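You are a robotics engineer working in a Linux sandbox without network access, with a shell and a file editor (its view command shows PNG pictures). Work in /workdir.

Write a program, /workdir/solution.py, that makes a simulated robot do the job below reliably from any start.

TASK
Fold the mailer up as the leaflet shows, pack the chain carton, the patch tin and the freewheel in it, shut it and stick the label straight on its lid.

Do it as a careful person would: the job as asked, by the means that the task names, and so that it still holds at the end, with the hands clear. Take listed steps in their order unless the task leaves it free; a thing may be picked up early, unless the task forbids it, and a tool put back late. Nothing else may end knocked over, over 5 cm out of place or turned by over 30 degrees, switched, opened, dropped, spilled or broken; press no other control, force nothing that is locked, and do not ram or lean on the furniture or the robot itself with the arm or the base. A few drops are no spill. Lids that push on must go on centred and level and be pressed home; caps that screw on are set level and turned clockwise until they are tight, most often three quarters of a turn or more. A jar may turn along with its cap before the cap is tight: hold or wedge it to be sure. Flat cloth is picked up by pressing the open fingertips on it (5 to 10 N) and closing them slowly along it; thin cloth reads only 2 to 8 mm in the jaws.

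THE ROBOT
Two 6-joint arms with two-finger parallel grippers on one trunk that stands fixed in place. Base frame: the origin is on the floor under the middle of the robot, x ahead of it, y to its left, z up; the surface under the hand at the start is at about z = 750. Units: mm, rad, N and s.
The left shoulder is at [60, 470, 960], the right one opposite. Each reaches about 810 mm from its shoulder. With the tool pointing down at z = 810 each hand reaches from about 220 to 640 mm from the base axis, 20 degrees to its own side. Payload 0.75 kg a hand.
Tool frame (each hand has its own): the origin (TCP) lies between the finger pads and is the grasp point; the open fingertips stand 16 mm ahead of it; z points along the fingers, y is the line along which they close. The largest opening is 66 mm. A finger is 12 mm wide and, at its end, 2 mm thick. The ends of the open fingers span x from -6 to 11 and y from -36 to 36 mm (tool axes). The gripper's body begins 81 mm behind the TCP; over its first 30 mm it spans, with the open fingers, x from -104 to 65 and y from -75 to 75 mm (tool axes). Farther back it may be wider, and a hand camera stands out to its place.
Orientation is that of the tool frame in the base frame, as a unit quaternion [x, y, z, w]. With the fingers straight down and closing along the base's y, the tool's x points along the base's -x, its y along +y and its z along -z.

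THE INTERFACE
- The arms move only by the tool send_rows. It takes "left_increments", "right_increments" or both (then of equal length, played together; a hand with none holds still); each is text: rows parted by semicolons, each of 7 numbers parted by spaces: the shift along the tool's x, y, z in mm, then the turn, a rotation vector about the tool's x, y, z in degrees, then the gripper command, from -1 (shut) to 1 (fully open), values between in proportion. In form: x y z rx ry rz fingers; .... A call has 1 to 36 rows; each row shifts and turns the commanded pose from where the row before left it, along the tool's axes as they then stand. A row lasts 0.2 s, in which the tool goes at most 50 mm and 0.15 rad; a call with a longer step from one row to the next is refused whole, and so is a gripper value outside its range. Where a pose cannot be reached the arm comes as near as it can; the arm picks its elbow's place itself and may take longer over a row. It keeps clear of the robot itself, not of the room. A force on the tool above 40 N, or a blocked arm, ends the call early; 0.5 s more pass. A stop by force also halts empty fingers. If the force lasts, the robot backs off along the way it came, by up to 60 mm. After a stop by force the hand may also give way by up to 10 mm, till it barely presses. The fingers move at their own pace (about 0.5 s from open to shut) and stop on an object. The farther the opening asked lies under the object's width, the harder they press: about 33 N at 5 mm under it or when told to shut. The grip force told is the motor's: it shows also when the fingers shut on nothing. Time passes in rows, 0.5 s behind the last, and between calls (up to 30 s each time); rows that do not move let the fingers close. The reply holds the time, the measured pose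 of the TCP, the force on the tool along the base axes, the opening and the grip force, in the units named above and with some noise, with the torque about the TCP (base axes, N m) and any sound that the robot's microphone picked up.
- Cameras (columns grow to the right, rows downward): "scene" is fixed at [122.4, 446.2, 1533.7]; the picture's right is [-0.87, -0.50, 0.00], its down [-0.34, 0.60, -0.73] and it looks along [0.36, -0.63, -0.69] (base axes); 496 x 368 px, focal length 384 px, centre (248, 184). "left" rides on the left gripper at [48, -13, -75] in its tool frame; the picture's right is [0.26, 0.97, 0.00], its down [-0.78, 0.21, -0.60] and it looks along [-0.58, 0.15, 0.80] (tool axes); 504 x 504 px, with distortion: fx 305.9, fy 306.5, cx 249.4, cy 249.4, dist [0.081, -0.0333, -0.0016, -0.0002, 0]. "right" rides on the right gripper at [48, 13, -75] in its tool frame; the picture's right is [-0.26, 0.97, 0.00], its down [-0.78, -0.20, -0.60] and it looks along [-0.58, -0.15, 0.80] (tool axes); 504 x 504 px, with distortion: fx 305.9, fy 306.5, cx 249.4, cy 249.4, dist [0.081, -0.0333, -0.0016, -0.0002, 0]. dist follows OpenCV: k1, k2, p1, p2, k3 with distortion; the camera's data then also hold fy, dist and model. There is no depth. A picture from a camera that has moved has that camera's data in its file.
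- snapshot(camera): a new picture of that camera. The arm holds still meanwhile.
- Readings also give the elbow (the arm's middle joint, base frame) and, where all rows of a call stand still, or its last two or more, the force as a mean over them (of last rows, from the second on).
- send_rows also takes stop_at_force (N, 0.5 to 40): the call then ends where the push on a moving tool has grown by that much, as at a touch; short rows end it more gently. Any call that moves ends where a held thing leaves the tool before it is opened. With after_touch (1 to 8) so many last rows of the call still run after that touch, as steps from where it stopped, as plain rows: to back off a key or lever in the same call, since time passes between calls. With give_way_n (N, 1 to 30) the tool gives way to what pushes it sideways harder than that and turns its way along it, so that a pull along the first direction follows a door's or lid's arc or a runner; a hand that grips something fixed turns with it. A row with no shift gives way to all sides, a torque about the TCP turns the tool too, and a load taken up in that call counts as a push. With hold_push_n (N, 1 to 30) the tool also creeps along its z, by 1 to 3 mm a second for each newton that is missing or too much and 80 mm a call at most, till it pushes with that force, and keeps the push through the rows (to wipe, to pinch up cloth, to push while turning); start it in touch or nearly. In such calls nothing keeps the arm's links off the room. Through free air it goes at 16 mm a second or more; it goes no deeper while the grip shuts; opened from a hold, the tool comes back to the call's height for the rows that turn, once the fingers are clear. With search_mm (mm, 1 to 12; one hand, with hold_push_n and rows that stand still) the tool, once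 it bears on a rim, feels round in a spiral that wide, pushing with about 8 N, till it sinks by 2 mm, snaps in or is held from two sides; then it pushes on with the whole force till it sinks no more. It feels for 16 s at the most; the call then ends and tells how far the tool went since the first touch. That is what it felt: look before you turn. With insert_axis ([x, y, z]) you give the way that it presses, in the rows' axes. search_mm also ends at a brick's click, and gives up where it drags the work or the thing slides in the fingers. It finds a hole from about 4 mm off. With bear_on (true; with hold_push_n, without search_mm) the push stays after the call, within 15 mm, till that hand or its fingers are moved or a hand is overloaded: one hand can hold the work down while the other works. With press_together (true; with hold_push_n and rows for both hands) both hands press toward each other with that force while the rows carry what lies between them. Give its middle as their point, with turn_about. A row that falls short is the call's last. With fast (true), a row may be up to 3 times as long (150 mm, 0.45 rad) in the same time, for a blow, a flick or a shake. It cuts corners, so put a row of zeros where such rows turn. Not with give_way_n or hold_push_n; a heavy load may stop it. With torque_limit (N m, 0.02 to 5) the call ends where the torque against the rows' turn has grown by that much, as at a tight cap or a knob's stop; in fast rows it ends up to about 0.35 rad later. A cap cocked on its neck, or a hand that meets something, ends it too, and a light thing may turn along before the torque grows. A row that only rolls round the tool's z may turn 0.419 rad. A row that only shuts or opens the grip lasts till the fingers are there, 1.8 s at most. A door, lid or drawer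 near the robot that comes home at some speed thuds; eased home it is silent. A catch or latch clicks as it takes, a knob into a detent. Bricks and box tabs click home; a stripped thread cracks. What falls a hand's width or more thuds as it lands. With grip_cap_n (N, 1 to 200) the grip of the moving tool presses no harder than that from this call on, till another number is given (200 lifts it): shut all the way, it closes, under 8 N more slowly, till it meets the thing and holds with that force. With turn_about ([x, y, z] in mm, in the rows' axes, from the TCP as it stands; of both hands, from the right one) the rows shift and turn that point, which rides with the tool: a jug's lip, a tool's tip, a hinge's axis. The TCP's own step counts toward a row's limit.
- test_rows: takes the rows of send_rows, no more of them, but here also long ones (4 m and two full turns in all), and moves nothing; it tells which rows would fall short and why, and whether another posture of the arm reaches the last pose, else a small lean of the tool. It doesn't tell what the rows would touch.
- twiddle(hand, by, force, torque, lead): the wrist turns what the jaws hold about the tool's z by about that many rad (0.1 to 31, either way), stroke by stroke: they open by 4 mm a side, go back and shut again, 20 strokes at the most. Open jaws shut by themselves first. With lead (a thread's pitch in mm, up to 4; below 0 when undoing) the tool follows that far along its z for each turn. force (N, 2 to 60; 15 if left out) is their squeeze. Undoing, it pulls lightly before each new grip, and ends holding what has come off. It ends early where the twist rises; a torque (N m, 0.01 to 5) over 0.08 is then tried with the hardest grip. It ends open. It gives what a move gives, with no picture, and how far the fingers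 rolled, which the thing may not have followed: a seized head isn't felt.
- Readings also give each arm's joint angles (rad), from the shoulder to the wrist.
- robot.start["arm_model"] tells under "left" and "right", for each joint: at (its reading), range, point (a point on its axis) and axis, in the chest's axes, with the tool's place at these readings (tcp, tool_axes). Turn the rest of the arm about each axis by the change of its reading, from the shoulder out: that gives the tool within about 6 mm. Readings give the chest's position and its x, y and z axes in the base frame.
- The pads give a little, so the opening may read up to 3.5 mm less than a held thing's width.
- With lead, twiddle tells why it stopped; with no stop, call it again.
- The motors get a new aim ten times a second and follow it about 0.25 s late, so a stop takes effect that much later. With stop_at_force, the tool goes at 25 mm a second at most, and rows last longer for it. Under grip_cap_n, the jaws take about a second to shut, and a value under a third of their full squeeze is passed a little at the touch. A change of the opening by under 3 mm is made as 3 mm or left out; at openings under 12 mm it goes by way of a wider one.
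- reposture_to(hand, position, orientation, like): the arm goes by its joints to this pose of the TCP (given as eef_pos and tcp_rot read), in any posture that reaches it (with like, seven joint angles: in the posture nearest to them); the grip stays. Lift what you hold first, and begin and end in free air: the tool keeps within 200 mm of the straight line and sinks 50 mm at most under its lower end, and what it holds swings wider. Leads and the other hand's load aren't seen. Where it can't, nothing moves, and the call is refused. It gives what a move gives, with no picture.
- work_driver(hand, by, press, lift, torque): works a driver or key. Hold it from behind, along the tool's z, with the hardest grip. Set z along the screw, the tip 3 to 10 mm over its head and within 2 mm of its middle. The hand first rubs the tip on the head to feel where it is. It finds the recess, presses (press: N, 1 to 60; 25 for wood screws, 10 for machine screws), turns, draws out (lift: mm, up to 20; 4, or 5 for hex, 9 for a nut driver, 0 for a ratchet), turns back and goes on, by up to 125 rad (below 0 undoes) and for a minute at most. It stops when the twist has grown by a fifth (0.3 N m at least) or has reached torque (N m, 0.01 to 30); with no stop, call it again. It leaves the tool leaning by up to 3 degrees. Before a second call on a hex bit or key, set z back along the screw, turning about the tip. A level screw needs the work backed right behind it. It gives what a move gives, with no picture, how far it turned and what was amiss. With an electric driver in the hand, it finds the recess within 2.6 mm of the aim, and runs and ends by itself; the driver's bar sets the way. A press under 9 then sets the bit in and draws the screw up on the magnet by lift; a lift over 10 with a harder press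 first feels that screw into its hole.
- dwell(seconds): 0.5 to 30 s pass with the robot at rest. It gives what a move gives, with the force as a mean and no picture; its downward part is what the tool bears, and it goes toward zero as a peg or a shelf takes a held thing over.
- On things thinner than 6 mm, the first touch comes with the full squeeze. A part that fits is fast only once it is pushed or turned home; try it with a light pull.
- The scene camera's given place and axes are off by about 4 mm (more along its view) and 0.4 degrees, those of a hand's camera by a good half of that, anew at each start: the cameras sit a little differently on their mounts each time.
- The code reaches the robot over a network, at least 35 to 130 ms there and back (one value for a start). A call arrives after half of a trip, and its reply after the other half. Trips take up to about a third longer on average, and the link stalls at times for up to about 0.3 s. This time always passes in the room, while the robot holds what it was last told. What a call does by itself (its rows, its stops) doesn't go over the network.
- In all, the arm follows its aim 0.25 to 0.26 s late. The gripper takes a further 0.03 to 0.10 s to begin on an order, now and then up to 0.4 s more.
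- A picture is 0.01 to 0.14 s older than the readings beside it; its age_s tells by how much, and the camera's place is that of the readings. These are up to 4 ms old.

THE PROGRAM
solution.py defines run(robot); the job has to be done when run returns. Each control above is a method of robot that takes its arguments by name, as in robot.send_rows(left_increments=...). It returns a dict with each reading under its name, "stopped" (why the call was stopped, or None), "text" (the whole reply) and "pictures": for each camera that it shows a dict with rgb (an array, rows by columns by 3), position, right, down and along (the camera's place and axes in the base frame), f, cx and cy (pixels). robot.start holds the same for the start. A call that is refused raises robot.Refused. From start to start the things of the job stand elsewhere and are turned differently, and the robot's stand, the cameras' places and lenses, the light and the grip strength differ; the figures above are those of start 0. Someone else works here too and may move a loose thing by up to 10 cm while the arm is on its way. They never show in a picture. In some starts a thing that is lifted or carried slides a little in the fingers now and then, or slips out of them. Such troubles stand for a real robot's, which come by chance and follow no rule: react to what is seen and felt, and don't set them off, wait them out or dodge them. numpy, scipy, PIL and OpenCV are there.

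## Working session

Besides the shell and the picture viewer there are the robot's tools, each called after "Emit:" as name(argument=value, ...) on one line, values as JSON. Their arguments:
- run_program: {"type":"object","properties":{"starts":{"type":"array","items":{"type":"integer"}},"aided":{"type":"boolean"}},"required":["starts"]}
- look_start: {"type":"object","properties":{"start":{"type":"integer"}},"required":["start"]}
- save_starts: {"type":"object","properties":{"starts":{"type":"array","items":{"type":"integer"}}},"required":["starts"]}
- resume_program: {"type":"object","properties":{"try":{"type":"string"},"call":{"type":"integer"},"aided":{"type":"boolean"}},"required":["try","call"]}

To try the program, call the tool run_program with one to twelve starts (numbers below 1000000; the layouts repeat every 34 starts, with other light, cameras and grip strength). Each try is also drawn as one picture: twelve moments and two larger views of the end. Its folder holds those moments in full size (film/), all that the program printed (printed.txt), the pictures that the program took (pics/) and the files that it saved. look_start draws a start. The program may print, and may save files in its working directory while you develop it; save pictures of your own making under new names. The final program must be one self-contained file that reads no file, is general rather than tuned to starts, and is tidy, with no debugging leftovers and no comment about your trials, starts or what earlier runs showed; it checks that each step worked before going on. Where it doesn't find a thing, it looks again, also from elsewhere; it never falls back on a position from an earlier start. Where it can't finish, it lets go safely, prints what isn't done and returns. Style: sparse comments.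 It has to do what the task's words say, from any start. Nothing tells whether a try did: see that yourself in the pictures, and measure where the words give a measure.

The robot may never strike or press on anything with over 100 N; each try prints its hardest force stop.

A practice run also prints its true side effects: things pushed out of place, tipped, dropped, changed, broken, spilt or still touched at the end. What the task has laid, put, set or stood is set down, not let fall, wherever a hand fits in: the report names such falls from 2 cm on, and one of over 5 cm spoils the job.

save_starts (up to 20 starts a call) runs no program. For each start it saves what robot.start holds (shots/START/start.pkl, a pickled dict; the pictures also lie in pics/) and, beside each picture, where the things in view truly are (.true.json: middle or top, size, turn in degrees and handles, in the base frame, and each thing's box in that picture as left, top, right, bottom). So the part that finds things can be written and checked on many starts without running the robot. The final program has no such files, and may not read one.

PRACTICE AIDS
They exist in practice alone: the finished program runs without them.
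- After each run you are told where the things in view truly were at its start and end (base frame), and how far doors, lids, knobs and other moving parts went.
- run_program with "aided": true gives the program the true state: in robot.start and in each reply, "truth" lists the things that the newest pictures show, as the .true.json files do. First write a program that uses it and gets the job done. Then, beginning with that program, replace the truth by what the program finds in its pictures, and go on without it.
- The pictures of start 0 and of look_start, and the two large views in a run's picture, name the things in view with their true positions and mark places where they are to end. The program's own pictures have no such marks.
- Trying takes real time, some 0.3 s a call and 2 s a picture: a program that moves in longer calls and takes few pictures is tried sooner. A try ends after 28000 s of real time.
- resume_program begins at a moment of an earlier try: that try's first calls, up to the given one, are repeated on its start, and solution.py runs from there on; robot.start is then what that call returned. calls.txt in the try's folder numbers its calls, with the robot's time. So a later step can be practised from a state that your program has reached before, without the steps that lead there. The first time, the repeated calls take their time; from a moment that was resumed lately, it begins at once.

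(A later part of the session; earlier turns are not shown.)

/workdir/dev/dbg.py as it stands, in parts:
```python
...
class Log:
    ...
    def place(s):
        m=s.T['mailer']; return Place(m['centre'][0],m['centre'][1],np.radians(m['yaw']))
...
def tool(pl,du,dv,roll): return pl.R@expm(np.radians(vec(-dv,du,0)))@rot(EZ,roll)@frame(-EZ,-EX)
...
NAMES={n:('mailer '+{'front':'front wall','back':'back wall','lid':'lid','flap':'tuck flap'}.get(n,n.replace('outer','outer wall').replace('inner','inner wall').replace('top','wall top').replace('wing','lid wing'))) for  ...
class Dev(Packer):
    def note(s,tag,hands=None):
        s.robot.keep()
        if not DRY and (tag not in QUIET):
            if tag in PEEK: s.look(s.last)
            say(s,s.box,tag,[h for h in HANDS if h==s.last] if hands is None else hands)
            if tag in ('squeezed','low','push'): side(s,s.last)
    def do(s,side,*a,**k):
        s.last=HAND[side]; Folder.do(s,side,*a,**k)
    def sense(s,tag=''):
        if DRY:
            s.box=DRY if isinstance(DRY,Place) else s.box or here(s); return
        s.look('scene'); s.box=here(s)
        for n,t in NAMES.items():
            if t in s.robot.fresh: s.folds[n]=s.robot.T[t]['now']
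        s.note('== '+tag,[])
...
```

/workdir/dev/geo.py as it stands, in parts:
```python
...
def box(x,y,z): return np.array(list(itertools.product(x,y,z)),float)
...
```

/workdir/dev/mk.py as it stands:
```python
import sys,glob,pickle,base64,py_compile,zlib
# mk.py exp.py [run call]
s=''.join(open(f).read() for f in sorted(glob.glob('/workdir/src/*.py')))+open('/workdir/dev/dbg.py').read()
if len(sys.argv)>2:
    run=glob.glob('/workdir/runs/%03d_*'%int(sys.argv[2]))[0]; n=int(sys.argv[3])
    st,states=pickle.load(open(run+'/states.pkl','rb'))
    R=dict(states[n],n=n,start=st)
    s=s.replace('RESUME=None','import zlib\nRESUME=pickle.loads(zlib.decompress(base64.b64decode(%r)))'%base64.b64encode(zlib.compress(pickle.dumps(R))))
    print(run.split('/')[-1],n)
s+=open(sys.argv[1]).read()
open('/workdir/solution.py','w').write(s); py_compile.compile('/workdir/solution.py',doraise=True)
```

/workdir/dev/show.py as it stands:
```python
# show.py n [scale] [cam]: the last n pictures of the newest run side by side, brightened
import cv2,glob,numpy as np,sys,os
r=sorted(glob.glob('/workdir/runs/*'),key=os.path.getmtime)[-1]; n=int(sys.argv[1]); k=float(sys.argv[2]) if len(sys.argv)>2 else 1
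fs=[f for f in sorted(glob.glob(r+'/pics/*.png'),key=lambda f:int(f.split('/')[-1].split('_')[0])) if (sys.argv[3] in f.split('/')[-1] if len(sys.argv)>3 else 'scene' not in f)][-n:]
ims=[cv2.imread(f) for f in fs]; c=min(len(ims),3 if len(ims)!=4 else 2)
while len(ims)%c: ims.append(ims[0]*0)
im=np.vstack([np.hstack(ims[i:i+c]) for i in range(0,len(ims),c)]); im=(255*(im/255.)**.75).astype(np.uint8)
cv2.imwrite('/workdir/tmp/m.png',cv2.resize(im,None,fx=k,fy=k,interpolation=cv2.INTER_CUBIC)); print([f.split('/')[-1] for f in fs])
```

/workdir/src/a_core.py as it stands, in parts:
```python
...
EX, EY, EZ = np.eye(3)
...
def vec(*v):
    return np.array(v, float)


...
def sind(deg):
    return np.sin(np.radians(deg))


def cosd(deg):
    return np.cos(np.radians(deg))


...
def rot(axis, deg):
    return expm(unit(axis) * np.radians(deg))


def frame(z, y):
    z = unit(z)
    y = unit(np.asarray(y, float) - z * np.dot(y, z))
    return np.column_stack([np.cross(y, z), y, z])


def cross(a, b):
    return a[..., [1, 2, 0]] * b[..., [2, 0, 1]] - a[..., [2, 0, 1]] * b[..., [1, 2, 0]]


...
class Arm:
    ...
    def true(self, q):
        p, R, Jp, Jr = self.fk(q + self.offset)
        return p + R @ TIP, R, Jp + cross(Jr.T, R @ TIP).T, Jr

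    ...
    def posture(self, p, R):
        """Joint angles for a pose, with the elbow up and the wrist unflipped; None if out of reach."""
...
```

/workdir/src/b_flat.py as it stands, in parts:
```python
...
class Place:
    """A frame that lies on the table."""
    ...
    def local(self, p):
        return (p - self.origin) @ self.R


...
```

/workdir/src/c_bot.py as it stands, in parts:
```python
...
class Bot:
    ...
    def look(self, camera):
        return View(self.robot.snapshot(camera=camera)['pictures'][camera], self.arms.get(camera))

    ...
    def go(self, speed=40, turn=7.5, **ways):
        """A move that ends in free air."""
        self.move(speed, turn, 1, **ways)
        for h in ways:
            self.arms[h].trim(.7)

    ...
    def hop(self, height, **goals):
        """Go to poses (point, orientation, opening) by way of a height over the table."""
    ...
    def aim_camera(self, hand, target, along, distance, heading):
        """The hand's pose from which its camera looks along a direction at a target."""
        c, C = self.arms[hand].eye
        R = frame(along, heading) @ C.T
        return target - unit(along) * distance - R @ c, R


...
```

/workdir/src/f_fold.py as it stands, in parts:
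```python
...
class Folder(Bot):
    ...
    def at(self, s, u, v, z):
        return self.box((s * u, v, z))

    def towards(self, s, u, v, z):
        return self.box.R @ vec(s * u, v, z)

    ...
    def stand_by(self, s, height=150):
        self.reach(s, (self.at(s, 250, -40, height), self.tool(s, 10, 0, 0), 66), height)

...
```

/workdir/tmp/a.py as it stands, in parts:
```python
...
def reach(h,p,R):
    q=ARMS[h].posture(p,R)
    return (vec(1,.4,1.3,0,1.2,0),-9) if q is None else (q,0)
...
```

Emit:
resume_program(try="079_start19", call=586, aided=true)

```text
start 19: the program ran to its end; ended at 993 s after 43 calls; force stops 0; side effects: none; picture: runs/082_start19/film.png
truly, at the start (base frame, mm): mailer middle [372.0, -137.0, 751.0], turned -95.0 degrees; chain carton middle [560.0, 206.0, 759.0], turned 68.0 degrees; mailer inside top [376.0, -137.0, 753.0], turned -95.0 degrees; patch tin middle [429.0, 210.0, 758.0], turned 79.0 degrees; freewheel middle [348.0, 291.0, 758.0], turned 173.0 degrees; mailer left inner wall middle [390.0, 56.0, 751.0], turned to 0.0 degrees (shut 90.0, open 0.0); mailer left wall top middle [387.0, 22.0, 751.0], turned to 0.0 degrees (shut 90.0, open 0.0); mailer left outer wall middle [383.0, -13.0, 751.0], turned to -0.0 degrees (shut 90.0, open 0.0); mailer left front ear middle [296.0, -14.0, 751.0], turned to -0.0 degrees (shut 90.0, open 0.0); mailer front wall middle [284.0, -129.0, 751.0], turned to 0.0 degrees (shut 90.0, open 0.0); mailer right front ear middle [275.0, -243.0, 751.0], turned to -0.0 degrees (shut 90.0, open 0.0); mailer left back ear middle [469.0, -31.0, 751.0], turned to 0.0 degrees (shut 90.0, open 0.0); mailer right outer wall middle [360.0, -261.0, 751.0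], turned to -0.0 degrees (shut 90.0, open 0.0); mailer back wall middle [460.0, -145.0, 751.0], turned to -0.0 degrees (shut 90.0, open 0.0); mailer right wall top middle [357.0, -296.0, 751.0], turned to 0.0 degrees (shut 90.0, open 0.0); mailer right back ear middle [447.0, -260.0, 751.0], turned to 0.0 degrees (shut 90.0, open 0.0)
truly, at the end (base frame, mm): mailer middle [372.0, -11.0, 751.0], turned -91.0 degrees; label middle [484.0, -493.0, 825.0], turned -111.0 degrees; mailer right wall top middle [371.0, -101.0, 815.0], turned to 86.8 degrees (shut 90.0, open 0.0); mailer right outer wall middle [371.0, -104.0, 783.0], turned to 89.6 degrees (shut 90.0, open 0.0); mailer left outer wall middle [374.0, 83.0, 783.0], turned to 89.6 degrees (shut 90.0, open 0.0); mailer right inner wall middle [371.0, -97.0, 784.0], turned to 92.6 degrees (shut 90.0, open 0.0); mailer right lid wing middle [372.0, -93.0, 789.0], turned to 89.0 degrees (shut 90.0, open 0.0); mailer lid middle [373.0, -11.0, 812.0], turned to 91.2 degrees (shut 90.0, open 0.0); mailer front wall middle [316.0, -10.0, 783.0], turned to 89.2 degrees (shut 90.0, open 0.0); mailer back wall middle [428.0, -12.0, 783.0], turned to 91.2 degrees (shut 90.0, open 0.0); label feeder middle [522.0, -508.0, 787.0], turned -111.0 degrees
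truly, parts that move: mailer left inner wall turns from 90 (shut) to 0 (open) degrees: 0 at the start, 0 to 85.4 on the way, 85.4 at the end; mailer left wall top turns from 90 (shut) to 0 (open) degrees: 0 at the start, 0 to 94 on the way, 93.9 at the end; mailer left outer wall turns from 90 (shut) to 0 (open) degrees: -0 at the start, -0 to 89.6 on the way, 89.6 at the end; mailer left front ear turns from 90 (shut) to 0 (open) degrees: -0 at the start, -0 to 89.5 on the way, 89.5 at the end; mailer front wall turns from 90 (shut) to 0 (open) degrees: 0 at the start, 0 to 89.7 on the way, 89.2 at the end; mailer right front ear turns from 90 (shut) to 0 (open) degrees: -0 at the start, -0 to -0 on the way, -0 at the end; mailer left back ear turns from 90 (shut) to 0 (open) degrees: 0 at the start, 0 to 0 on the way, 0 at the end; mailer right outer wall turns from 90 (shut) to 0 (open) degrees: -0 at the start, -0 to 89.6 on the way, 89.6 at the end
588 guide l [-66.2 -46.7 103.9] e[-0.2  0.6  0. ] F[-4 -5  6] w2 [374 -10 751 y-91 t0] BW91 FW90 LLW98 LOW90 LWT94 L52 RBE90 RIW92 RLW88 ROW90 RWT87 TF94 
593 astride r [-11.4 -26.5 106.3] e[ 0.6  0.7 -2.8] F[-3  1  3] w51 [374 -10 751 y-91 t0] BW91 FW90 LLW98 LOW90 LWT94 L52 RBE90 RIW93 RLW88 ROW90 RWT87 TF95 
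598 free l [-156.3  -46.4  101.8] e[-0.2  0.9 -2.1] F[ 3  5 -8] w8 [377 -11 751 y-92 t0] FW90 LLW98 LOW90 LWT94 L54 RIW93 RLW88 ROW90 TF85 
605 free l [-11.9  65.9  46.5] e[ 0.1  1.9 -0.5] F[10 17 -3] w0 [375 -10 751 y-91 t0] BW91 FW90 LOW90 L54 TF86 
608 tuck r [-12.9 -20.4 106.4] e[-0.9 -0.5  2.4] F[-6  0  0] w38 [375 -10 751 y-91 t0] BW91 FW90 LOW90 LWT94 L53 TF116 
611 tuck r [-14.9 -27.9  83.4] e[-2.9  0.3  3.3] F[-3 -3  7] w39 [375 -10 751 y-91 t0] BW91 FW90 LIW85 LLW98 LOW90 LWT94 L65 TF116 
614 tuck r [-10.7 -42.3  78.4] e[1.3 5.5 2.2] F[11 -3  3] w61 [373 -11 751 y-91 t0] BW91 FW89 LFE90 LIW85 LOW90 LWT94 L75 TF101 
617 shut r [ -9.9 -45.5  58.3] e[ 2.1  4.1 -2.1] F[ 0  2 14] w61 [373 -11 751 y-91 t0] BW91 FW89 LFE90 LIW85 LLW97 LOW90 LWT94 L91 TF88 
627 ==  [373 -11 751 y-91 t0] BW91 FW89 LFE90 LIW85 LLW97 LOW90 LWT94 L91 TF88 
629 ==  [373 -11 751 y-91 t0] BW91 FW89 LFE90 LIW85 LLW97 LOW90 LWT94 L91 TF88
```

```bash
cd /workdir; python - <<'E'
import pickle
L=pickle.load(open('runs/082_start19/log.pkl','rb'))
for n,name,k,r in L:
    h=[l for l in r.get('text','').split('\n') if 'heard' in l]
    if h: print(n,h)
T={}
for n,name,k,r in L:
    for t in r.get('truth',[]): T[t['name']]=t
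for k in T:
    if 'label' in k or 'lid' == k[-3:] or 'goal' in k: print(T[k])
E
cat > dev/e43.py <<'E'
@guarded
def run(b,robot,V):
    t=robot.T['label']; c=vec(*t['centre']); d=rot(EZ,t['yaw'])@-EY; e=np.cross(EZ,d)
    for along,dist,head in ((-d*.3-EZ,170,-e),(e*.9-.45*EZ-.2*d,170,d),(-d*.75-.6*EZ+.5*e,160,-e)):
        for sg in (1,-1):
            p,R=b.aim_camera('right',c+20*d,along,dist,sg*np.cross(along,EZ))
            if R[2,2]<.1 and b.arms['right'].posture(p,R) is not None and b.arms['right'].posture(vec(*p[:2],max(p[2],900)),R) is not None:
                print('DRY',p,R[:,2]); b.hop(150,right=(p,R,66)); b.look('right'); break
    print([t for n,t in robot.T.items() if 'label' in n])
E
python dev/mk.py dev/e43.py 82 629 && python dev/dry.py 19 366 -2
```

```text
{'name': 'label', 'centre': [484.0, -493.0, 825.0], 'size': [60.0, 85.0, 0.0], 'yaw': -111.0, 'tilt': 0, 'foot_top_z': [824.0, 826.0]}
{'name': 'mailer lid', 'centre': [373.0, -11.0, 812.0], 'moves': 'turns', 'axis': [-0.01, -1.0, 0.0], 'pivot': [428.0, -11.0, 814.0], 'now': 91.2, 'shut_open': [90.0, 0.0]}
{'name': 'label feeder', 'centre': [522.0, -508.0, 787.0], 'size': [120.0, 118.0, 75.0], 'yaw': -111.0, 'tilt': 0, 'foot_top_z': [750.0, 825.0]}
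082_start19 629
DRY [ 452.4 -461.5  892. ] [ 0.4  0.5 -0.8]
DRY [ 492.5 -425.9  855.2] [ 0.5 -0.8 -0.4]
DRY [ 450.9 -434.3  857.8] [ 0.9 -0.2 -0.4]
```

Emit:
resume_program(try="082_start19", call=629, aided=true)

```text
start 19: the program ran to its end; ended at 1011 s after 11 calls; force stops 0; side effects: none; picture: runs/083_start19/film.png
truly, at the start (base frame, mm): mailer middle [372.0, -137.0, 751.0], turned -95.0 degrees; chain carton middle [560.0, 206.0, 759.0], turned 68.0 degrees; mailer inside top [376.0, -137.0, 753.0], turned -95.0 degrees; patch tin middle [429.0, 210.0, 758.0], turned 79.0 degrees; freewheel middle [348.0, 291.0, 758.0], turned 173.0 degrees; mailer left inner wall middle [390.0, 56.0, 751.0], turned to 0.0 degrees (shut 90.0, open 0.0); mailer left wall top middle [387.0, 22.0, 751.0], turned to 0.0 degrees (shut 90.0, open 0.0); mailer left outer wall middle [383.0, -13.0, 751.0], turned to -0.0 degrees (shut 90.0, open 0.0); mailer left front ear middle [296.0, -14.0, 751.0], turned to -0.0 degrees (shut 90.0, open 0.0); mailer front wall middle [284.0, -129.0, 751.0], turned to 0.0 degrees (shut 90.0, open 0.0); mailer right front ear middle [275.0, -243.0, 751.0], turned to -0.0 degrees (shut 90.0, open 0.0); mailer left back ear middle [469.0, -31.0, 751.0], turned to 0.0 degrees (shut 90.0, open 0.0); mailer right outer wall middle [360.0, -261.0, 751.0], turned to -0.0 degrees (shut 90.0, open 0.0); mailer back wall middle [460.0, -145.0, 751.0], turned to -0.0 degrees (shut 90.0, open 0.0); mailer right wall top middle [357.0, -296.0, 751.0], turned to 0.0 degrees (shut 90.0, open 0.0); mailer right back ear middle [447.0, -260.0, 751.0], turned to 0.0 degrees (shut 90.0, open 0.0)
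truly, at the end (base frame, mm): mailer middle [372.0, -11.0, 751.0], turned -91.0 degrees; chain carton middle [373.0, 6.0, 779.0], turned 89.0 degrees; freewheel middle [373.0, -46.0, 761.0], turned 54.0 degrees; label middle [484.0, -493.0, 825.0], turned -111.0 degrees; label feeder middle [522.0, -508.0, 787.0], turned -111.0 degrees; mailer left wall top middle [374.0, 79.0, 814.0], turned to 93.9 degrees (shut 90.0, open 0.0); mailer left outer wall middle [374.0, 83.0, 783.0], turned to 89.6 degrees (shut 90.0, open 0.0); mailer left lid wing middle [374.0, 68.0, 789.0], turned to 97.4 degrees (shut 90.0, open 0.0); mailer lid middle [373.0, -11.0, 812.0], turned to 91.2 degrees (shut 90.0, open 0.0); mailer front wall middle [316.0, -10.0, 783.0], turned to 89.2 degrees (shut 90.0, open 0.0); mailer tuck flap middle [319.0, -10.0, 782.0], turned to 88.4 degrees (shut 90.0, open 0.0); mailer back wall middle [428.0, -12.0, 783.0], turned to 91.2 degrees (shut 90.0, open 0.0); mailer right wall top middle [371.0, -101.0, 815.0], turned to 86.8 degrees (shut 90.0, open 0.0); mailer right back ear middle [402.0, -101.0, 781.0], turned to 89.6 degrees (shut 90.0, open 0.0); mailer right outer wall middle [371.0, -104.0, 783.0], turned to 89.6 degrees (shut 90.0, open 0.0); mailer right inner wall middle [371.0, -97.0, 784.0], turned to 92.6 degrees (shut 90.0, open 0.0)
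truly, parts that move: mailer left inner wall turns from 90 (shut) to 0 (open) degrees: 0 at the start, 0 to 0 on the way, 0 at the end; mailer left wall top turns from 90 (shut) to 0 (open) degrees: 0 at the start, 0 to 94 on the way, 93.9 at the end; mailer left outer wall turns from 90 (shut) to 0 (open) degrees: -0 at the start, -0 to 89.6 on the way, 89.6 at the end; mailer left front ear turns from 90 (shut) to 0 (open) degrees: -0 at the start, -0 to -0 on the way, -0 at the end; mailer front wall turns from 90 (shut) to 0 (open) degrees: 0 at the start, 0 to 89.7 on the way, 89.2 at the end; mailer right front ear turns from 90 (shut) to 0 (open) degrees: -0 at the start, -0 to -0 on the way, -0 at the end; mailer left back ear turns from 90 (shut) to 0 (open) degrees: 0 at the start, 0 to 0 on the way, 0 at the end; mailer right outer wall turns from 90 (shut) to 0 (open) degrees: -0 at the start, -0 to 89.6 on the way, 89.6 at the end
DRY [ 452.4 -461.5  892. ] [ 0.4  0.5 -0.8]
DRY [ 492.5 -425.9  855.2] [ 0.5 -0.8 -0.4]
DRY [ 450.9 -434.3  857.8] [ 0.9 -0.2 -0.4]
[{'name': 'label feeder', 'centre': [522.0, -508.0, 787.0], 'size': [120.0, 118.0, 75.0], 'yaw': -111.0, 'tilt': 0, 'foot_top_z': [750.0, 825.0]}, {'name': 'label', 'centre': [484.0, -493.0, 825.0], 'size': [60.0, 85.0, 0.0], 'yaw': -111.0, 'tilt': 0, 'foot_top_z': [824.0, 826.0]}]
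```

```bash
cd /workdir; python dev/show.py 3 1
```

```text
['701_right.png', '706_right.png', '709_right.png']
```

View /workdir/tmp/m.png

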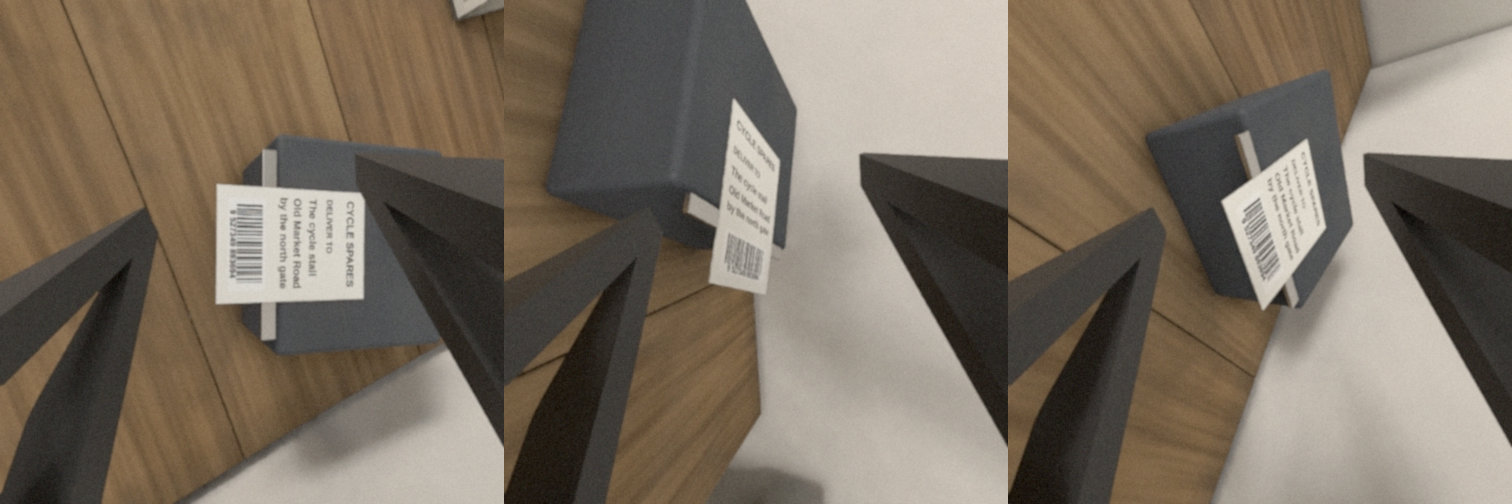

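```bash
cd /workdir; ls -t tmp | head -40; ls runs | head -8; ls runs/001*/pics runs/002*/pics runs/003*/pics | grep png | tr '\n' ' '; python - <<'E'
import json,glob,numpy as np
for s in range(34):
    T={}
    for f in glob.glob(f'/workdir/shots/{s}/pics/*.true.json'):
        for t in json.load(open(f))['things']: T[t['name']]=t
    print(s,*[(n[:7],[int(x) for x in T[n]['centre'][:2]],int(T[n]['yaw'])) for n in ('label','mailer','chain carton','patch tin','freewheel') if n in T],[n for n in T if not n.startswith(('mailer','label','chain','patch','free'))])
E
```

```text
m.png
a.py
o1
top.py
lay.py
b.py
D.pkl
poses.pkl
m2.png
leaf.png
scenes2.png
scenes1.png
scenes0.png
003_start0
004_start0
005_start0
006_start0
007_start24
008_start24
009_start19
010_start19
000_left.png 000_right.png 000_scene.png 0 ('label', [598, -476], -91) ('mailer', [432, -256], -90) ('chain c', [341, 152], -83) ('patch t', [535, 88], 38) ('freewhe', [519, -24], 11) []
1 ('label', [508, -374], -80) ('mailer', [314, -102], -92) ('chain c', [556, 174], 26) ('patch t', [273, 184], 103) ('freewhe', [395, 204], 118) []
2 ('label', [531, -399], -118) ('mailer', [324, -147], -121) ('chain c', [341, 189], 117) ('patch t', [461, 279], 153) ('freewhe', [591, 78], -110) []
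3 ('label', [481, -437], -127) ('mailer', [313, -152], -100) ('chain c', [395, 330], 9) ('patch t', [409, 183], 2) ('freewhe', [481, 107], -78) []
4 ('label', [544, -439], -117) ('mailer', [312, -130], -68) ('chain c', [549, 129], -4) ('patch t', [452, 244], -100) ('freewhe', [339, 257], 132) []
5 ('label', [386, -462], -100) ('mailer', [263, -184], -101) ('chain c', [583, 157], -55) ('patch t', [458, 130], -125) ('freewhe', [241, 92], 60) []
6 ('label', [401, -515], -99) ('mailer', [386, -155], -93) ('chain c', [546, 124], -148) ('patch t', [636, 251], 63) ('freewhe', [388, 163], -174) []
7 ('label', [458, -502], -123) ('mailer', [320, -212], -122) ('chain c', [524, 204], 116) ('patch t', [577, -25], -35) ('freewhe', [402, 127], 2) []
8 ('label', [340, -441], -107) ('mailer', [315, -92], -117) ('chain c', [488, 200], 58) ('patch t', [517, 66], -30) ('freewhe', [320, 163], -63) []
9 ('label', [492, -417], -124) ('mailer', [317, -195], -67) ('chain c', [437, 179], 87) ('patch t', [600, 212], 48) ('freewhe', [271, 243], 180) []
10 ('label', [541, -463], -59) ('mailer', [394, -172], -108) ('chain c', [502, 275], 35) ('patch t', [572, 72], -176) ('freewhe', [360, 173], -152) []
11 ('label', [430, -452], -61) ('mailer', [331, -121], -123) ('chain c', [504, 131], 36) ('patch t', [378, 319], -6) ('freewhe', [378, 174], -16) []
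12 ('label', [311, -612], -70) ('mailer', [306, -210], -58) ('chain c', [537, 195], -149) ('patch t', [308, 220], -173) ('freewhe', [250, 81], -179) []
13 ('label', [590, -471], -57) ('mailer', [328, -123], -129) ('chain c', [601, 176], 9) ('patch t', [479, 222], -48) ('freewhe', [565, 57], 53) []
14 ('label', [473, -450], -87) ('mailer', [365, -140], -114) ('chain c', [435, 270], 95) ('patch t', [612, 241], -144) ('freewhe', [547, 115], -117) []
15 ('label', [529, -491], -122) ('mailer', [304, -133], -104) ('chain c', [595, 63], 169) ('patch t', [485, 295], -116) ('freewhe', [313, 210], 98) []
16 ('label', [512, -478], -55) ('mailer', [342, -100], -97) ('chain c', [569, 207], 75) ('patch t', [524, 91], -10) ('freewhe', [446, 192], -119) []
17 ('label', [442, -330], -123) ('mailer', [291, -48], -115) ('chain c', [549, 97], 9) ('patch t', [357, 296], -8) ('freewhe', [243, 158], -178) []
18 ('label', [474, -525], -80) ('mailer', [361, -159], -96) ('chain c', [495, 85], -65) ('patch t', [388, 229], 87) ('freewhe', [301, 275], 52) []
19 ('mailer', [372, -137], -95) ('chain c', [560, 206], 68) ('patch t', [429, 210], 79) ('freewhe', [348, 291], 173) []
20 ('label', [453, -517], -126) ('mailer', [297, -173], -96) ('chain c', [317, 125], 59) ('patch t', [428, 145], 95) ('freewhe', [351, 249], -139) []
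21 ('label', [374, -526], -119) ('mailer', [295, -206], -83) ('chain c', [517, 212], 82) ('patch t', [420, 121], 140) ('freewhe', [347, 224], -48) []
22 ('label', [428, -481], -72) ('mailer', [318, -109], -92) ('chain c', [571, 212], -81) ('patch t', [469, 78], 85) ('freewhe', [420, 176], 64) []
23 ('label', [588, -486], -78) ('mailer', [353, -85], -101) ('chain c', [570, 89], -40) ('patch t', [257, 144], -96) ('freewhe', [290, 233], -175) []
24 ('label', [397, -486], -76) ('mailer', [338, -70], -101) ('chain c', [484, 123], 102) ('patch t', [611, 98], -39) ('freewhe', [274, 225], 48) []
25 ('label', [488, -413], -84) ('mailer', [354, -143], -83) ('chain c', [615, 101], -46) ('patch t', [384, 142], -111) ('freewhe', [258, 150], -17) []
26 ('label', [509, -356], -112) ('mailer', [243, -110], -75) ('chain c', [473, 103], -89) ('patch t', [556, 261], 48) ('freewhe', [275, 197], -154) []
27 ('label', [454, -467], -64) ('mailer', [277, -207], -64) ('chain c', [364, 179], -116) ('patch t', [609, 38], -112) ('freewhe', [225, 251], -160) []
28 ('label', [433, -515], -71) ('mailer', [322, -151], -88) ('chain c', [511, 102], -170) ('patch t', [308, 213], 15) ('freewhe', [404, 311], -5) []
29 ('label', [535, -447], -78) ('mailer', [308, -129], -100) ('chain c', [505, 176], 30) ('patch t', [336, 324], -144) ('freewhe', [271, 162], 32) []
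30 ('label', [482, -358], -78) ('mailer', [360, -77], -104) ('chain c', [411, 224], 28) ('patch t', [269, 327], -152) ('freewhe', [287, 192], 59) []
31 ('label', [443, -397], -94) ('mailer', [253, -145], -99) ('chain c', [482, 60], 132) ('patch t', [522, 202], -163) ('freewhe', [278, 139], 103) []
32 ('label', [387, -493], -100) ('mailer', [345, -165], -78) ('chain c', [554, 107], -68) ('patch t', [456, 100], -14) ('freewhe', [283, 135], 164) []
33 ('label', [536, -489], -115) ('mailer', [329, -145], -118) ('chain c', [473, 114], -71) ('patch t', [609, 244], 51) ('freewhe', [275, 234], -99) []ls: cannot access 'runs/001*/pics': No such file or directory
ls: cannot access 'runs/002*/pics': No such file or directory
```

View /workdir/tmp/leaf.png

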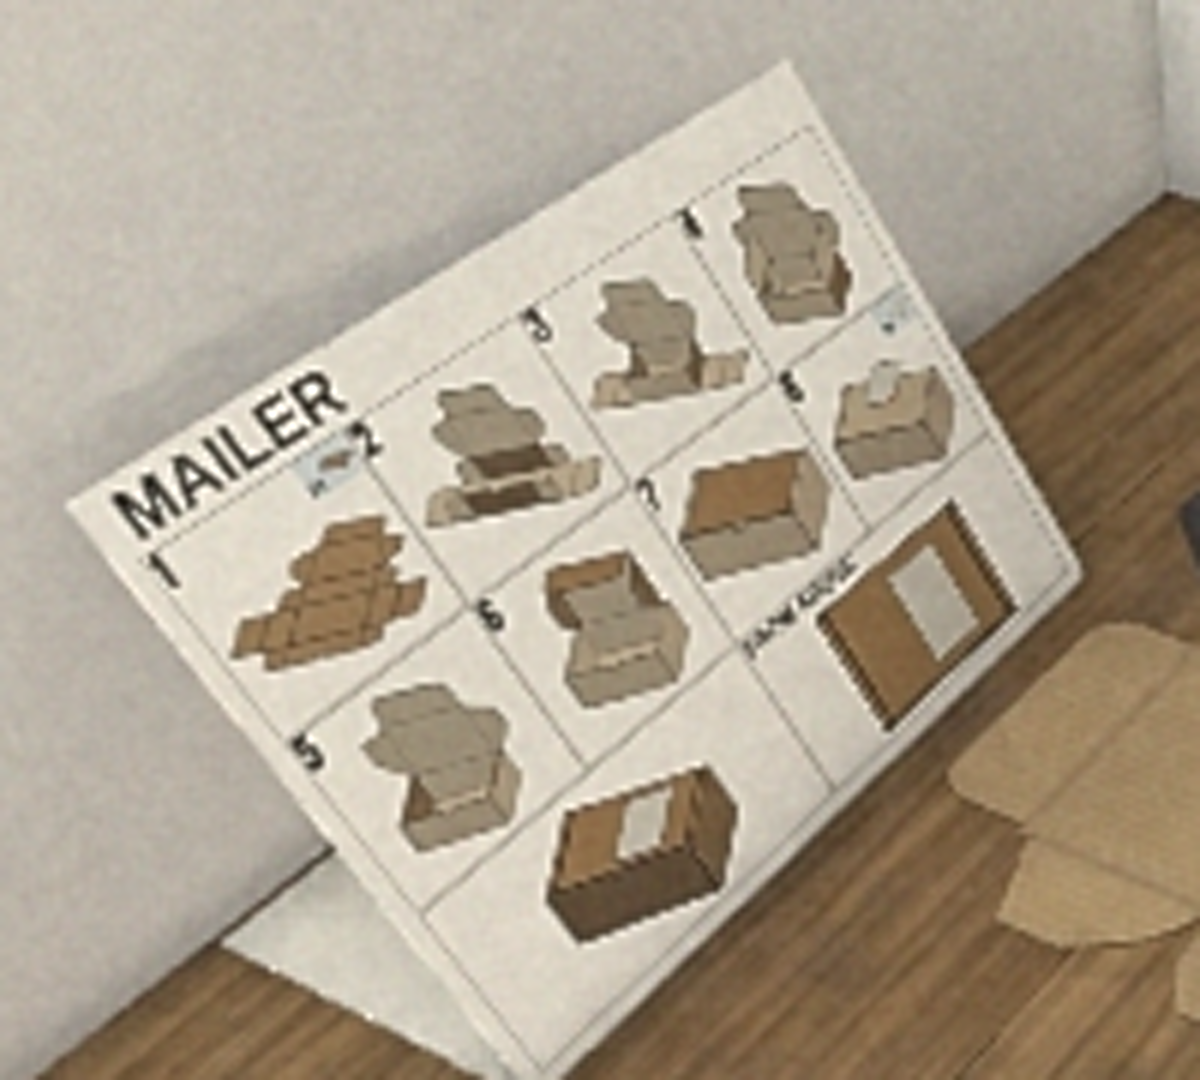

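```bash
cd /workdir; cat > src/i_label.py <<'E'


LABEL = 85, 60


class Labeller(Packer):
    def label_grip(self, place, pitch, slant, x=0, z=0):
        """A pinch on the label's near end, bent up by pitch; the place's x axis runs along the label from its middle."""
        R = place.R @ rot(EY, pitch) @ rot(EZ, slant) @ frame(EX, EZ)
        return place((x - 31, 0, z)), R
E
sed -i 's/class Dev(Packer)/class Dev(Labeller)/' dev/dbg.py
cat > dev/e44.py <<'E'
def lab(b,tag):
    t=b.robot.T['label']; print(tag,t['centre'],t['yaw'],t['tilt'],t['foot_top_z'],'label' in b.robot.fresh,b.robot.T['label feeder']['centre'])
@guarded
def run(b,robot,V):
    t=robot.T['label']; pl=Place(*t['centre'][:2],np.radians(t['yaw']+90))
    b.hop(150,left=(*b.aim_camera('left',b.at(1,0,-20,90),vec(0,-1,-.35),210,vec(-1,0,0)),66))
    p,R=b.label_grip(pl,35,0,0,76)
    b.reach(1,(p-40*R[:,2],R,30),150); b.do(1,[(p,)],8,rest=1); b.look('right')
    b.do(1,[(None,None,0)],rest=4); b.note('pinch'); b.look('right'); lab(b,'pinched')
    for x,z in ((4,96),(18,120),(30,160)):
        b.do(1,[b.label_grip(pl,40,0,x,z)],5,rest=1); b.note('peel'); b.look('right'); lab(b,'peel')
    goal=Place(*b.at(1,12,0,0)[:2],b.box.xyt[2]+np.pi/2)
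    b.reach(1,(*b.label_grip(goal,35,0,0,150),0),160); b.look('left'); b.look('right'); lab(b,'over'); b.note('over')
E
python dev/mk.py dev/e44.py 82 629 && python dev/dry.py 19 372 -11
```

```text
082_start19 629
FAILED the left hand cannot reach [374.  97. 900.]
```

```bash
cd /workdir; sed -i 's/210,vec(-1,0,0)/210,vec(1,0,0)/' dev/e44.py; python dev/mk.py dev/e44.py 82 629 && python dev/dry.py 19 372 -11
```

```text
082_start19 629
```

Emit:
resume_program(try="082_start19", call=629, aided=true)

```text
start 19: the program ran to its end; ended at 1022 s after 25 calls; force stops 0; side effects: spares label is still touched; picture: runs/084_start19/film.png
truly, at the start (base frame, mm): mailer middle [372.0, -137.0, 751.0], turned -95.0 degrees; chain carton middle [560.0, 206.0, 759.0], turned 68.0 degrees; mailer inside top [376.0, -137.0, 753.0], turned -95.0 degrees; patch tin middle [429.0, 210.0, 758.0], turned 79.0 degrees; freewheel middle [348.0, 291.0, 758.0], turned 173.0 degrees; mailer left inner wall middle [390.0, 56.0, 751.0], turned to 0.0 degrees (shut 90.0, open 0.0); mailer left wall top middle [387.0, 22.0, 751.0], turned to 0.0 degrees (shut 90.0, open 0.0); mailer left outer wall middle [383.0, -13.0, 751.0], turned to -0.0 degrees (shut 90.0, open 0.0); mailer left front ear middle [296.0, -14.0, 751.0], turned to -0.0 degrees (shut 90.0, open 0.0); mailer front wall middle [284.0, -129.0, 751.0], turned to 0.0 degrees (shut 90.0, open 0.0); mailer right front ear middle [275.0, -243.0, 751.0], turned to -0.0 degrees (shut 90.0, open 0.0); mailer left back ear middle [469.0, -31.0, 751.0], turned to 0.0 degrees (shut 90.0, open 0.0); mailer right outer wall middle [360.0, -261.0, 751.0], turned to -0.0 degrees (shut 90.0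, open 0.0); mailer back wall middle [460.0, -145.0, 751.0], turned to -0.0 degrees (shut 90.0, open 0.0); mailer right wall top middle [357.0, -296.0, 751.0], turned to 0.0 degrees (shut 90.0, open 0.0); mailer right back ear middle [447.0, -260.0, 751.0], turned to 0.0 degrees (shut 90.0, open 0.0)
truly, at the end (base frame, mm): mailer middle [372.0, -11.0, 751.0], turned -91.0 degrees; label middle [368.0, -25.0, 873.0], turned -92.0 degrees; mailer left wall top middle [374.0, 79.0, 814.0], turned to 93.9 degrees (shut 90.0, open 0.0); mailer left lid wing middle [374.0, 68.0, 789.0], turned to 97.4 degrees (shut 90.0, open 0.0); mailer left outer wall middle [374.0, 83.0, 783.0], turned to 89.6 degrees (shut 90.0, open 0.0); mailer lid middle [373.0, -11.0, 812.0], turned to 91.2 degrees (shut 90.0, open 0.0); mailer right wall top middle [371.0, -101.0, 815.0], turned to 86.8 degrees (shut 90.0, open 0.0); mailer front wall middle [316.0, -10.0, 783.0], turned to 89.2 degrees (shut 90.0, open 0.0); mailer tuck flap middle [319.0, -10.0, 782.0], turned to 88.4 degrees (shut 90.0, open 0.0); mailer right inner wall middle [371.0, -97.0, 784.0], turned to 92.6 degrees (shut 90.0, open 0.0); mailer right outer wall middle [371.0, -104.0, 783.0], turned to 89.6 degrees (shut 90.0, open 0.0); mailer back wall middle [428.0, -12.0, 783.0], turned to 91.2 degrees (shut 90.0, open 0.0)
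truly, parts that move: mailer left inner wall turns from 90 (shut) to 0 (open) degrees: 0 at the start, 0 to 85.4 on the way, 85.4 at the end; mailer left wall top turns from 90 (shut) to 0 (open) degrees: 0 at the start, 0 to 93.9 on the way, 93.9 at the end; mailer left outer wall turns from 90 (shut) to 0 (open) degrees: -0 at the start, -0 to 89.6 on the way, 89.6 at the end; mailer left front ear turns from 90 (shut) to 0 (open) degrees: -0 at the start, -0 to -0 on the way, -0 at the end; mailer front wall turns from 90 (shut) to 0 (open) degrees: 0 at the start, 0 to 89.2 on the way, 89.2 at the end; mailer right front ear turns from 90 (shut) to 0 (open) degrees: -0 at the start, -0 to -0 on the way, -0 at the end; mailer left back ear turns from 90 (shut) to 0 (open) degrees: 0 at the start, 0 to 0 on the way, 0 at the end; mailer right outer wall turns from 90 (shut) to 0 (open) degrees: -0 at the start, -0 to 89.6 on the way, 89.6 at the end
640 pinch r [471.1  92.1  80. ] e[-1.7  5.3  4. ] F[ -3 -13  12] w4 [372 -11 751 y-91 t0] FW89 LIW85 LLW97 LOW90 LWT94 L91 
pinched [487.0, -494.0, 829.0] -112.0 0 [825.0, 833.0] True [522.0, -508.0, 787.0]
643 peel r [473.2  92.7  95.9] e[-0.9  2.1 -0.1] F[-1  0 -7] w0 [372 -11 751 y-91 t0] FW89 LIW85 LLW97 LOW90 LWT94 L91 
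peel [486.0, -495.0, 839.0] -112.0 13 [825.0, 852.0] True [522.0, -508.0, 787.0]
646 peel r [478.1 106.6 118.6] e[-0.9  2.9 -1.4] F[-1  0 -6] w0 [372 -11 751 y-91 t0] FW89 LIW85 LLW97 LOW90 LWT94 L91 
peel [497.0, -500.0, 850.0] -112.0 34 [825.0, 875.0] True [522.0, -508.0, 787.0]
649 peel r [481.9 117.6 159.8] e[-1.2  2.6 -0.2] F[-2  2 -5] w0 [372 -11 751 y-91 t0] FW89 LIW85 LLW97 LOW90 LWT94 L91 
peel [503.0, -502.0, 885.0] -112.0 46 [854.0, 915.0] True [522.0, -508.0, 787.0]
over [368.0, -25.0, 873.0] -92.0 40 [845.0, 902.0] True [522.0, -508.0, 787.0]
654 over r [ 15.4 -30.8 143.2] e[ 3.4  0.2 -6.8] F[7 0 2] w0 [372 -11 751 y-91 t0] BW91 FW89 LLW97 LOW90 LWT94 L91 RIW93 ROW90 RWT87 TF88
```

```bash
cd /workdir; python dev/show.py 6 .8
```

```text
['711_right.png', '714_right.png', '717_right.png', '720_right.png', '723_left.png', '724_right.png']
```

View /workdir/tmp/m.png

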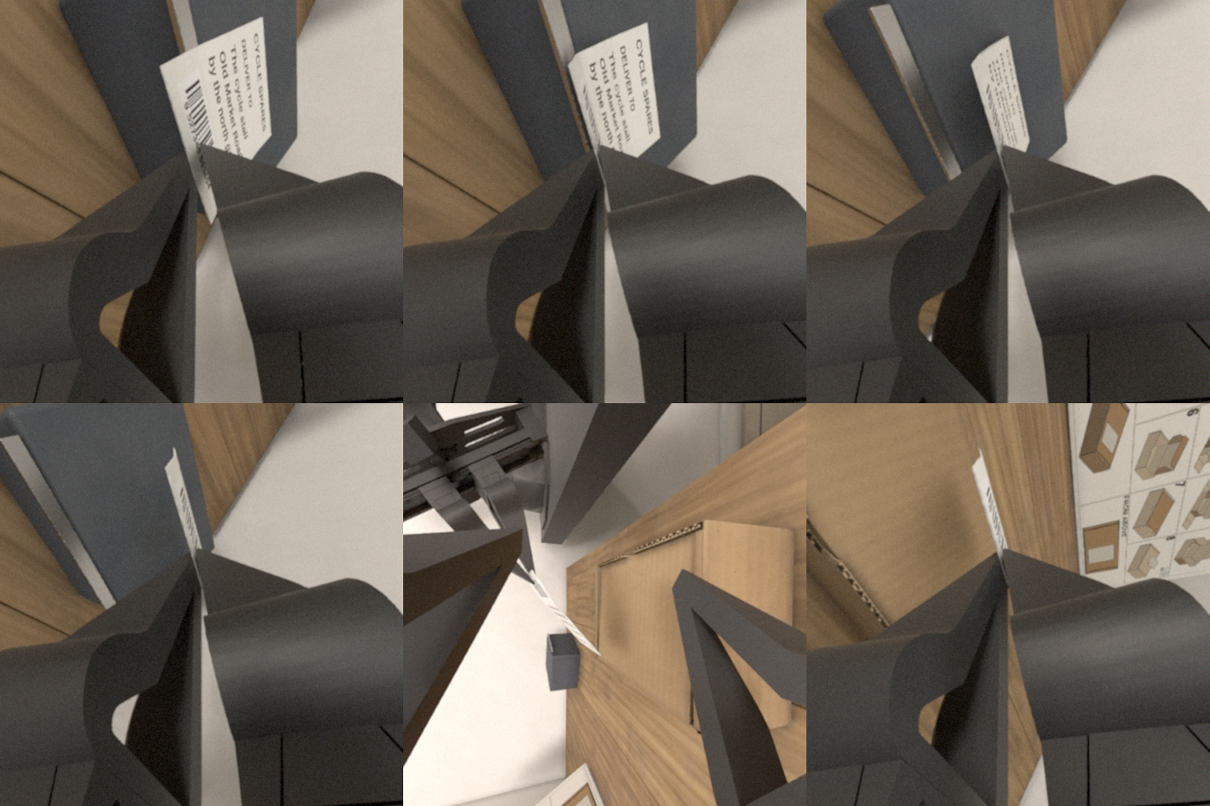

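```bash
cd /workdir; cat > dev/e45.py <<'E'
def lab(b,tag):
    t=b.robot.T['label']; print(tag,b.box.local(vec(*t['centre'])),t['yaw'],t['tilt'],t['foot_top_z'],'label' in b.robot.fresh,{k:v for k,v in t.items() if k not in ('name','centre','yaw','tilt','foot_top_z','size','box')})
@guarded
def run(b,robot,V):
    goal=Place(*b.at(1,12,2,0)[:2],b.box.xyt[2]+np.pi/2); L=75
    def pose(a,r): return b.label_grip(goal,35,0,31+42.5-r*cosd(a),63.5+r*sind(a))
    p,R=pose(40,L)
    b.go(15,right=[(p+10*EZ,R)])
    for a,r in ((40,L),(30,L-1),(18,L-2),(4,L-1)):
        b.do(1,[pose(a,r)],3,rest=1); b.note('lay'); b.look('left'); lab(b,'lay')
    RL=b.tool(-1,25,0,90)
    b.reach(-1,(b.at(1,12,15,80),RL,0),120)
    b.do(-1,[(b.at(1,12,15,64),),(None,None,None,-6*EZ)],5,rest=1); b.note('press'); b.look('right'); lab(b,'press')
    b.do(1,[(None,None,12)],rest=2); b.look('right')
    p,R=b.arms['right'].aim
    b.do(1,[(p+b.towards(1,0,-30,2),)],4); b.look('right'); b.note('out'); lab(b,'out')
    b.stand_by(1)
    b.do(-1,[(b.at(1,12,-36,64),)],6); b.note('wiped')
    b.do(-1,[(None,None,None,0*EZ),(b.at(1,12,-36,90),)],10); b.look('left'); lab(b,'done')
E
python dev/mk.py dev/e45.py 84 654 && python dev/dry.py 19 372 -11
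```

```text
084_start19 654
DRY b.reach(-1,(b.at(1,12,15,80) | b.reach(-1,(b.at(1,12,15,80),RL,0) -> l:rail|r:rail -1
DRY b.do(-1,[(b.at(1,12,15,64),) | b.do(-1,[(b.at(1,12,15,64),),(None -> l:rail|r:rail -2
DRY b.do(1,[(None,None,12)],rest | b.do(1,[(None,None,12)],rest=2); b -> l:rail|r:rail 4
DRY b.do(1,[(p+b.towards(1,0,-30 | b.do(1,[(p+b.towards(1,0,-30,2),)] -> r:rail|slab -0 l:rail|r:rail 6
DRY b.stand_by(1) | self.reach(s, (self.at(s, 250, -40 -> r:rail|slab -0 l:d405|r:rail 5 l:rail|r:f+ 9
```

```bash
cd /workdir; sed -i 's/RL=b.tool(-1,25,0,90)/RL=b.tool(-1,40,12,94)/; s/b.do(1,\[(p+b.towards(1,0,-30,2),)\],4)/b.do(1,[(p+b.towards(1,0,-16,1),),(p+b.towards(1,0,-26,14),)],4)/; s/b.at(1,12,15,/b.at(1,12,22,/g' dev/e45.py; python dev/mk.py dev/e45.py 84 654 && python dev/dry.py 19 372 -11
```

```text
084_start19 654
```

Emit:
resume_program(try="084_start19", call=654, aided=true)

```text
start 19: the program ran to its end; ended at 1055 s after 34 calls; force stops 0; side effects: none; picture: runs/085_start19/film.png
truly, at the start (base frame, mm): mailer middle [372.0, -137.0, 751.0], turned -95.0 degrees; chain carton middle [560.0, 206.0, 759.0], turned 68.0 degrees; mailer inside top [376.0, -137.0, 753.0], turned -95.0 degrees; patch tin middle [429.0, 210.0, 758.0], turned 79.0 degrees; freewheel middle [348.0, 291.0, 758.0], turned 173.0 degrees; mailer left inner wall middle [390.0, 56.0, 751.0], turned to 0.0 degrees (shut 90.0, open 0.0); mailer left wall top middle [387.0, 22.0, 751.0], turned to 0.0 degrees (shut 90.0, open 0.0); mailer left outer wall middle [383.0, -13.0, 751.0], turned to -0.0 degrees (shut 90.0, open 0.0); mailer left front ear middle [296.0, -14.0, 751.0], turned to -0.0 degrees (shut 90.0, open 0.0); mailer front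 wall middle [284.0, -129.0, 751.0], turned to 0.0 degrees (shut 90.0, open 0.0); mailer right front ear middle [275.0, -243.0, 751.0], turned to -0.0 degrees (shut 90.0, open 0.0); mailer left back ear middle [469.0, -31.0, 751.0], turned to 0.0 degrees (shut 90.0, open 0.0); mailer right outer wall middle [360.0, -261.0, 751.0], turned to -0.0 degrees (shut 90.0, open 0.0); mailer back wall middle [460.0, -145.0, 751.0], turned to -0.0 degrees (shut 90.0, open 0.0); mailer right wall top middle [357.0, -296.0, 751.0], turned to 0.0 degrees (shut 90.0, open 0.0); mailer right back ear middle [447.0, -260.0, 751.0], turned to 0.0 degrees (shut 90.0, open 0.0)
truly, at the end (base frame, mm): mailer middle [365.0, -11.0, 751.0], turned -91.0 degrees; label middle [370.0, -24.0, 814.0], turned -94.0 degrees; mailer lid middle [365.0, -11.0, 812.0], turned to 91.2 degrees (shut 90.0, open 0.0); mailer tuck flap middle [311.0, -10.0, 782.0], turned to 88.4 degrees (shut 90.0, open 0.0); mailer front wall middle [308.0, -10.0, 783.0], turned to 89.2 degrees (shut 90.0, open 0.0); mailer right wall top middle [362.0, -101.0, 815.0], turned to 86.7 degrees (shut 90.0, open 0.0); mailer right lid wing middle [363.0, -94.0, 789.0], turned to 89.0 degrees (shut 90.0, open 0.0); mailer back wall middle [420.0, -13.0, 783.0], turned to 91.2 degrees (shut 90.0, open 0.0); mailer right inner wall middle [362.0, -98.0, 784.0], turned to 92.6 degrees (shut 90.0, open 0.0); mailer right front ear middle [330.0, -100.0, 782.0], turned to 89.5 degrees (shut 90.0, open 0.0); mailer right outer wall middle [362.0, -105.0, 783.0], turned to 89.6 degrees (shut 90.0, open 0.0); mailer left outer wall middle [367.0, 82.0, 783.0], turned to 89.6 degrees (shut 90.0, open 0.0); label feeder middle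 [522.0, -508.0, 787.0], turned -111.0 degrees
truly, parts that move: mailer left inner wall turns from 90 (shut) to 0 (open) degrees: 0 at the start, 0 to 85.5 on the way, 85.5 at the end; mailer left wall top turns from 90 (shut) to 0 (open) degrees: 0 at the start, 0 to 93.9 on the way, 93.9 at the end; mailer left outer wall turns from 90 (shut) to 0 (open) degrees: -0 at the start, -0 to 89.6 on the way, 89.6 at the end; mailer left front ear turns from 90 (shut) to 0 (open) degrees: -0 at the start, -0 to -0 on the way, -0 at the end; mailer front wall turns from 90 (shut) to 0 (open) degrees: 0 at the start, 0 to 89.4 on the way, 89.2 at the end; mailer right front ear turns from 90 (shut) to 0 (open) degrees: -0 at the start, -0 to 89.5 on the way, 89.5 at the end; mailer left back ear turns from 90 (shut) to 0 (open) degrees: 0 at the start, 0 to 0 on the way, 0 at the end; mailer right outer wall turns from 90 (shut) to 0 (open) degrees: -0 at the start, -0 to 89.6 on the way, 89.6 at the end
658 lay r [ 12.7 -11.4 111.2] e[ 0.7  1.6 -0.5] F[ 0 -2  2] w0 [372 -11 751 y-91 t0] BW91 FW89 LIW85 LLW97 LOW90 LWT94 L91 TF88 
lay [14.2 11.3 92. ] -92.0 38 [816.0, 869.0] True {}
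661 lay r [ 12.7 -18.5 100.7] e[0.7 1.1 0.2] F[-1  1  2] w0 [372 -11 751 y-91 t0] BW91 FW89 LIW85 LLW97 LOW90 LWT94 L91 RIW93 ROW90 RWT87 TF88 
lay [14.3  7.3 87. ] -93.0 28 [816.0, 858.0] True {}
664 lay r [ 13.8 -22.9  86.9] e[1.8 2.  0.8] F[-1  1  2] w0 [372 -11 751 y-91 t0] BW91 FW89 LIW85 LLW97 LOW90 LWT94 L91 RIW93 ROW90 RWT87 TF88 
lay [15.3  5.3 80. ] -93.0 17 [816.0, 844.0] True {}
667 lay r [ 14.8 -25.1  73.2] e[2.7 4.2 4.5] F[0 0 7] w0 [372 -11 751 y-91 t0] BW91 FW89 LLW97 LOW90 LWT94 L91 RIW93 RWT87 TF88 
lay [15.4  3.3 72. ] -93.0 3 [813.0, 830.0] True {}
672 press l [11.9 20.1 68.2] e[-0.1 -1.9  4.2] F[-4 -3 13] w0 [372 -11 751 y-91 t0] BW91 FW89 LIW85 LLW97 LOW90 LWT94 L91 RIW93 RWT87 TF88 
press [15.3  4.3 72. ] -93.0 3 [813.0, 831.0] True {}
679 out r [ 14.2 -53.9  81.3] e[ 2.2  1.5 -1.4] F[-10   2  -6] w12 [372 -11 751 y-91 t0] BW91 FW89 LIW85 LLW97 LOW90 LWT94 L92 RIW93 ROW90 RWT87 TF88 
out [15.4  1.3 65. ] -93.0 2 [813.0, 817.0] True {}
685 wiped l [  9.8 -28.3  66.6] e[-2.2  7.7  2.6] F[6 9 2] w0 [365 -11 751 y-91 t0] BW91 FW89 LIW86 LLW97 LOW90 LWT94 L91 RIW93 ROW90 RWT87 TF88 
done [16.6 -6.7 64. ] -94.0 2 [812.0, 816.0] True {}
```

```bash
cd /workdir; python dev/show.py 8 .7
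```

```text
['730_left.png', '733_left.png', '736_left.png', '739_left.png', '744_right.png', '747_right.png', '750_right.png', '760_left.png']
```

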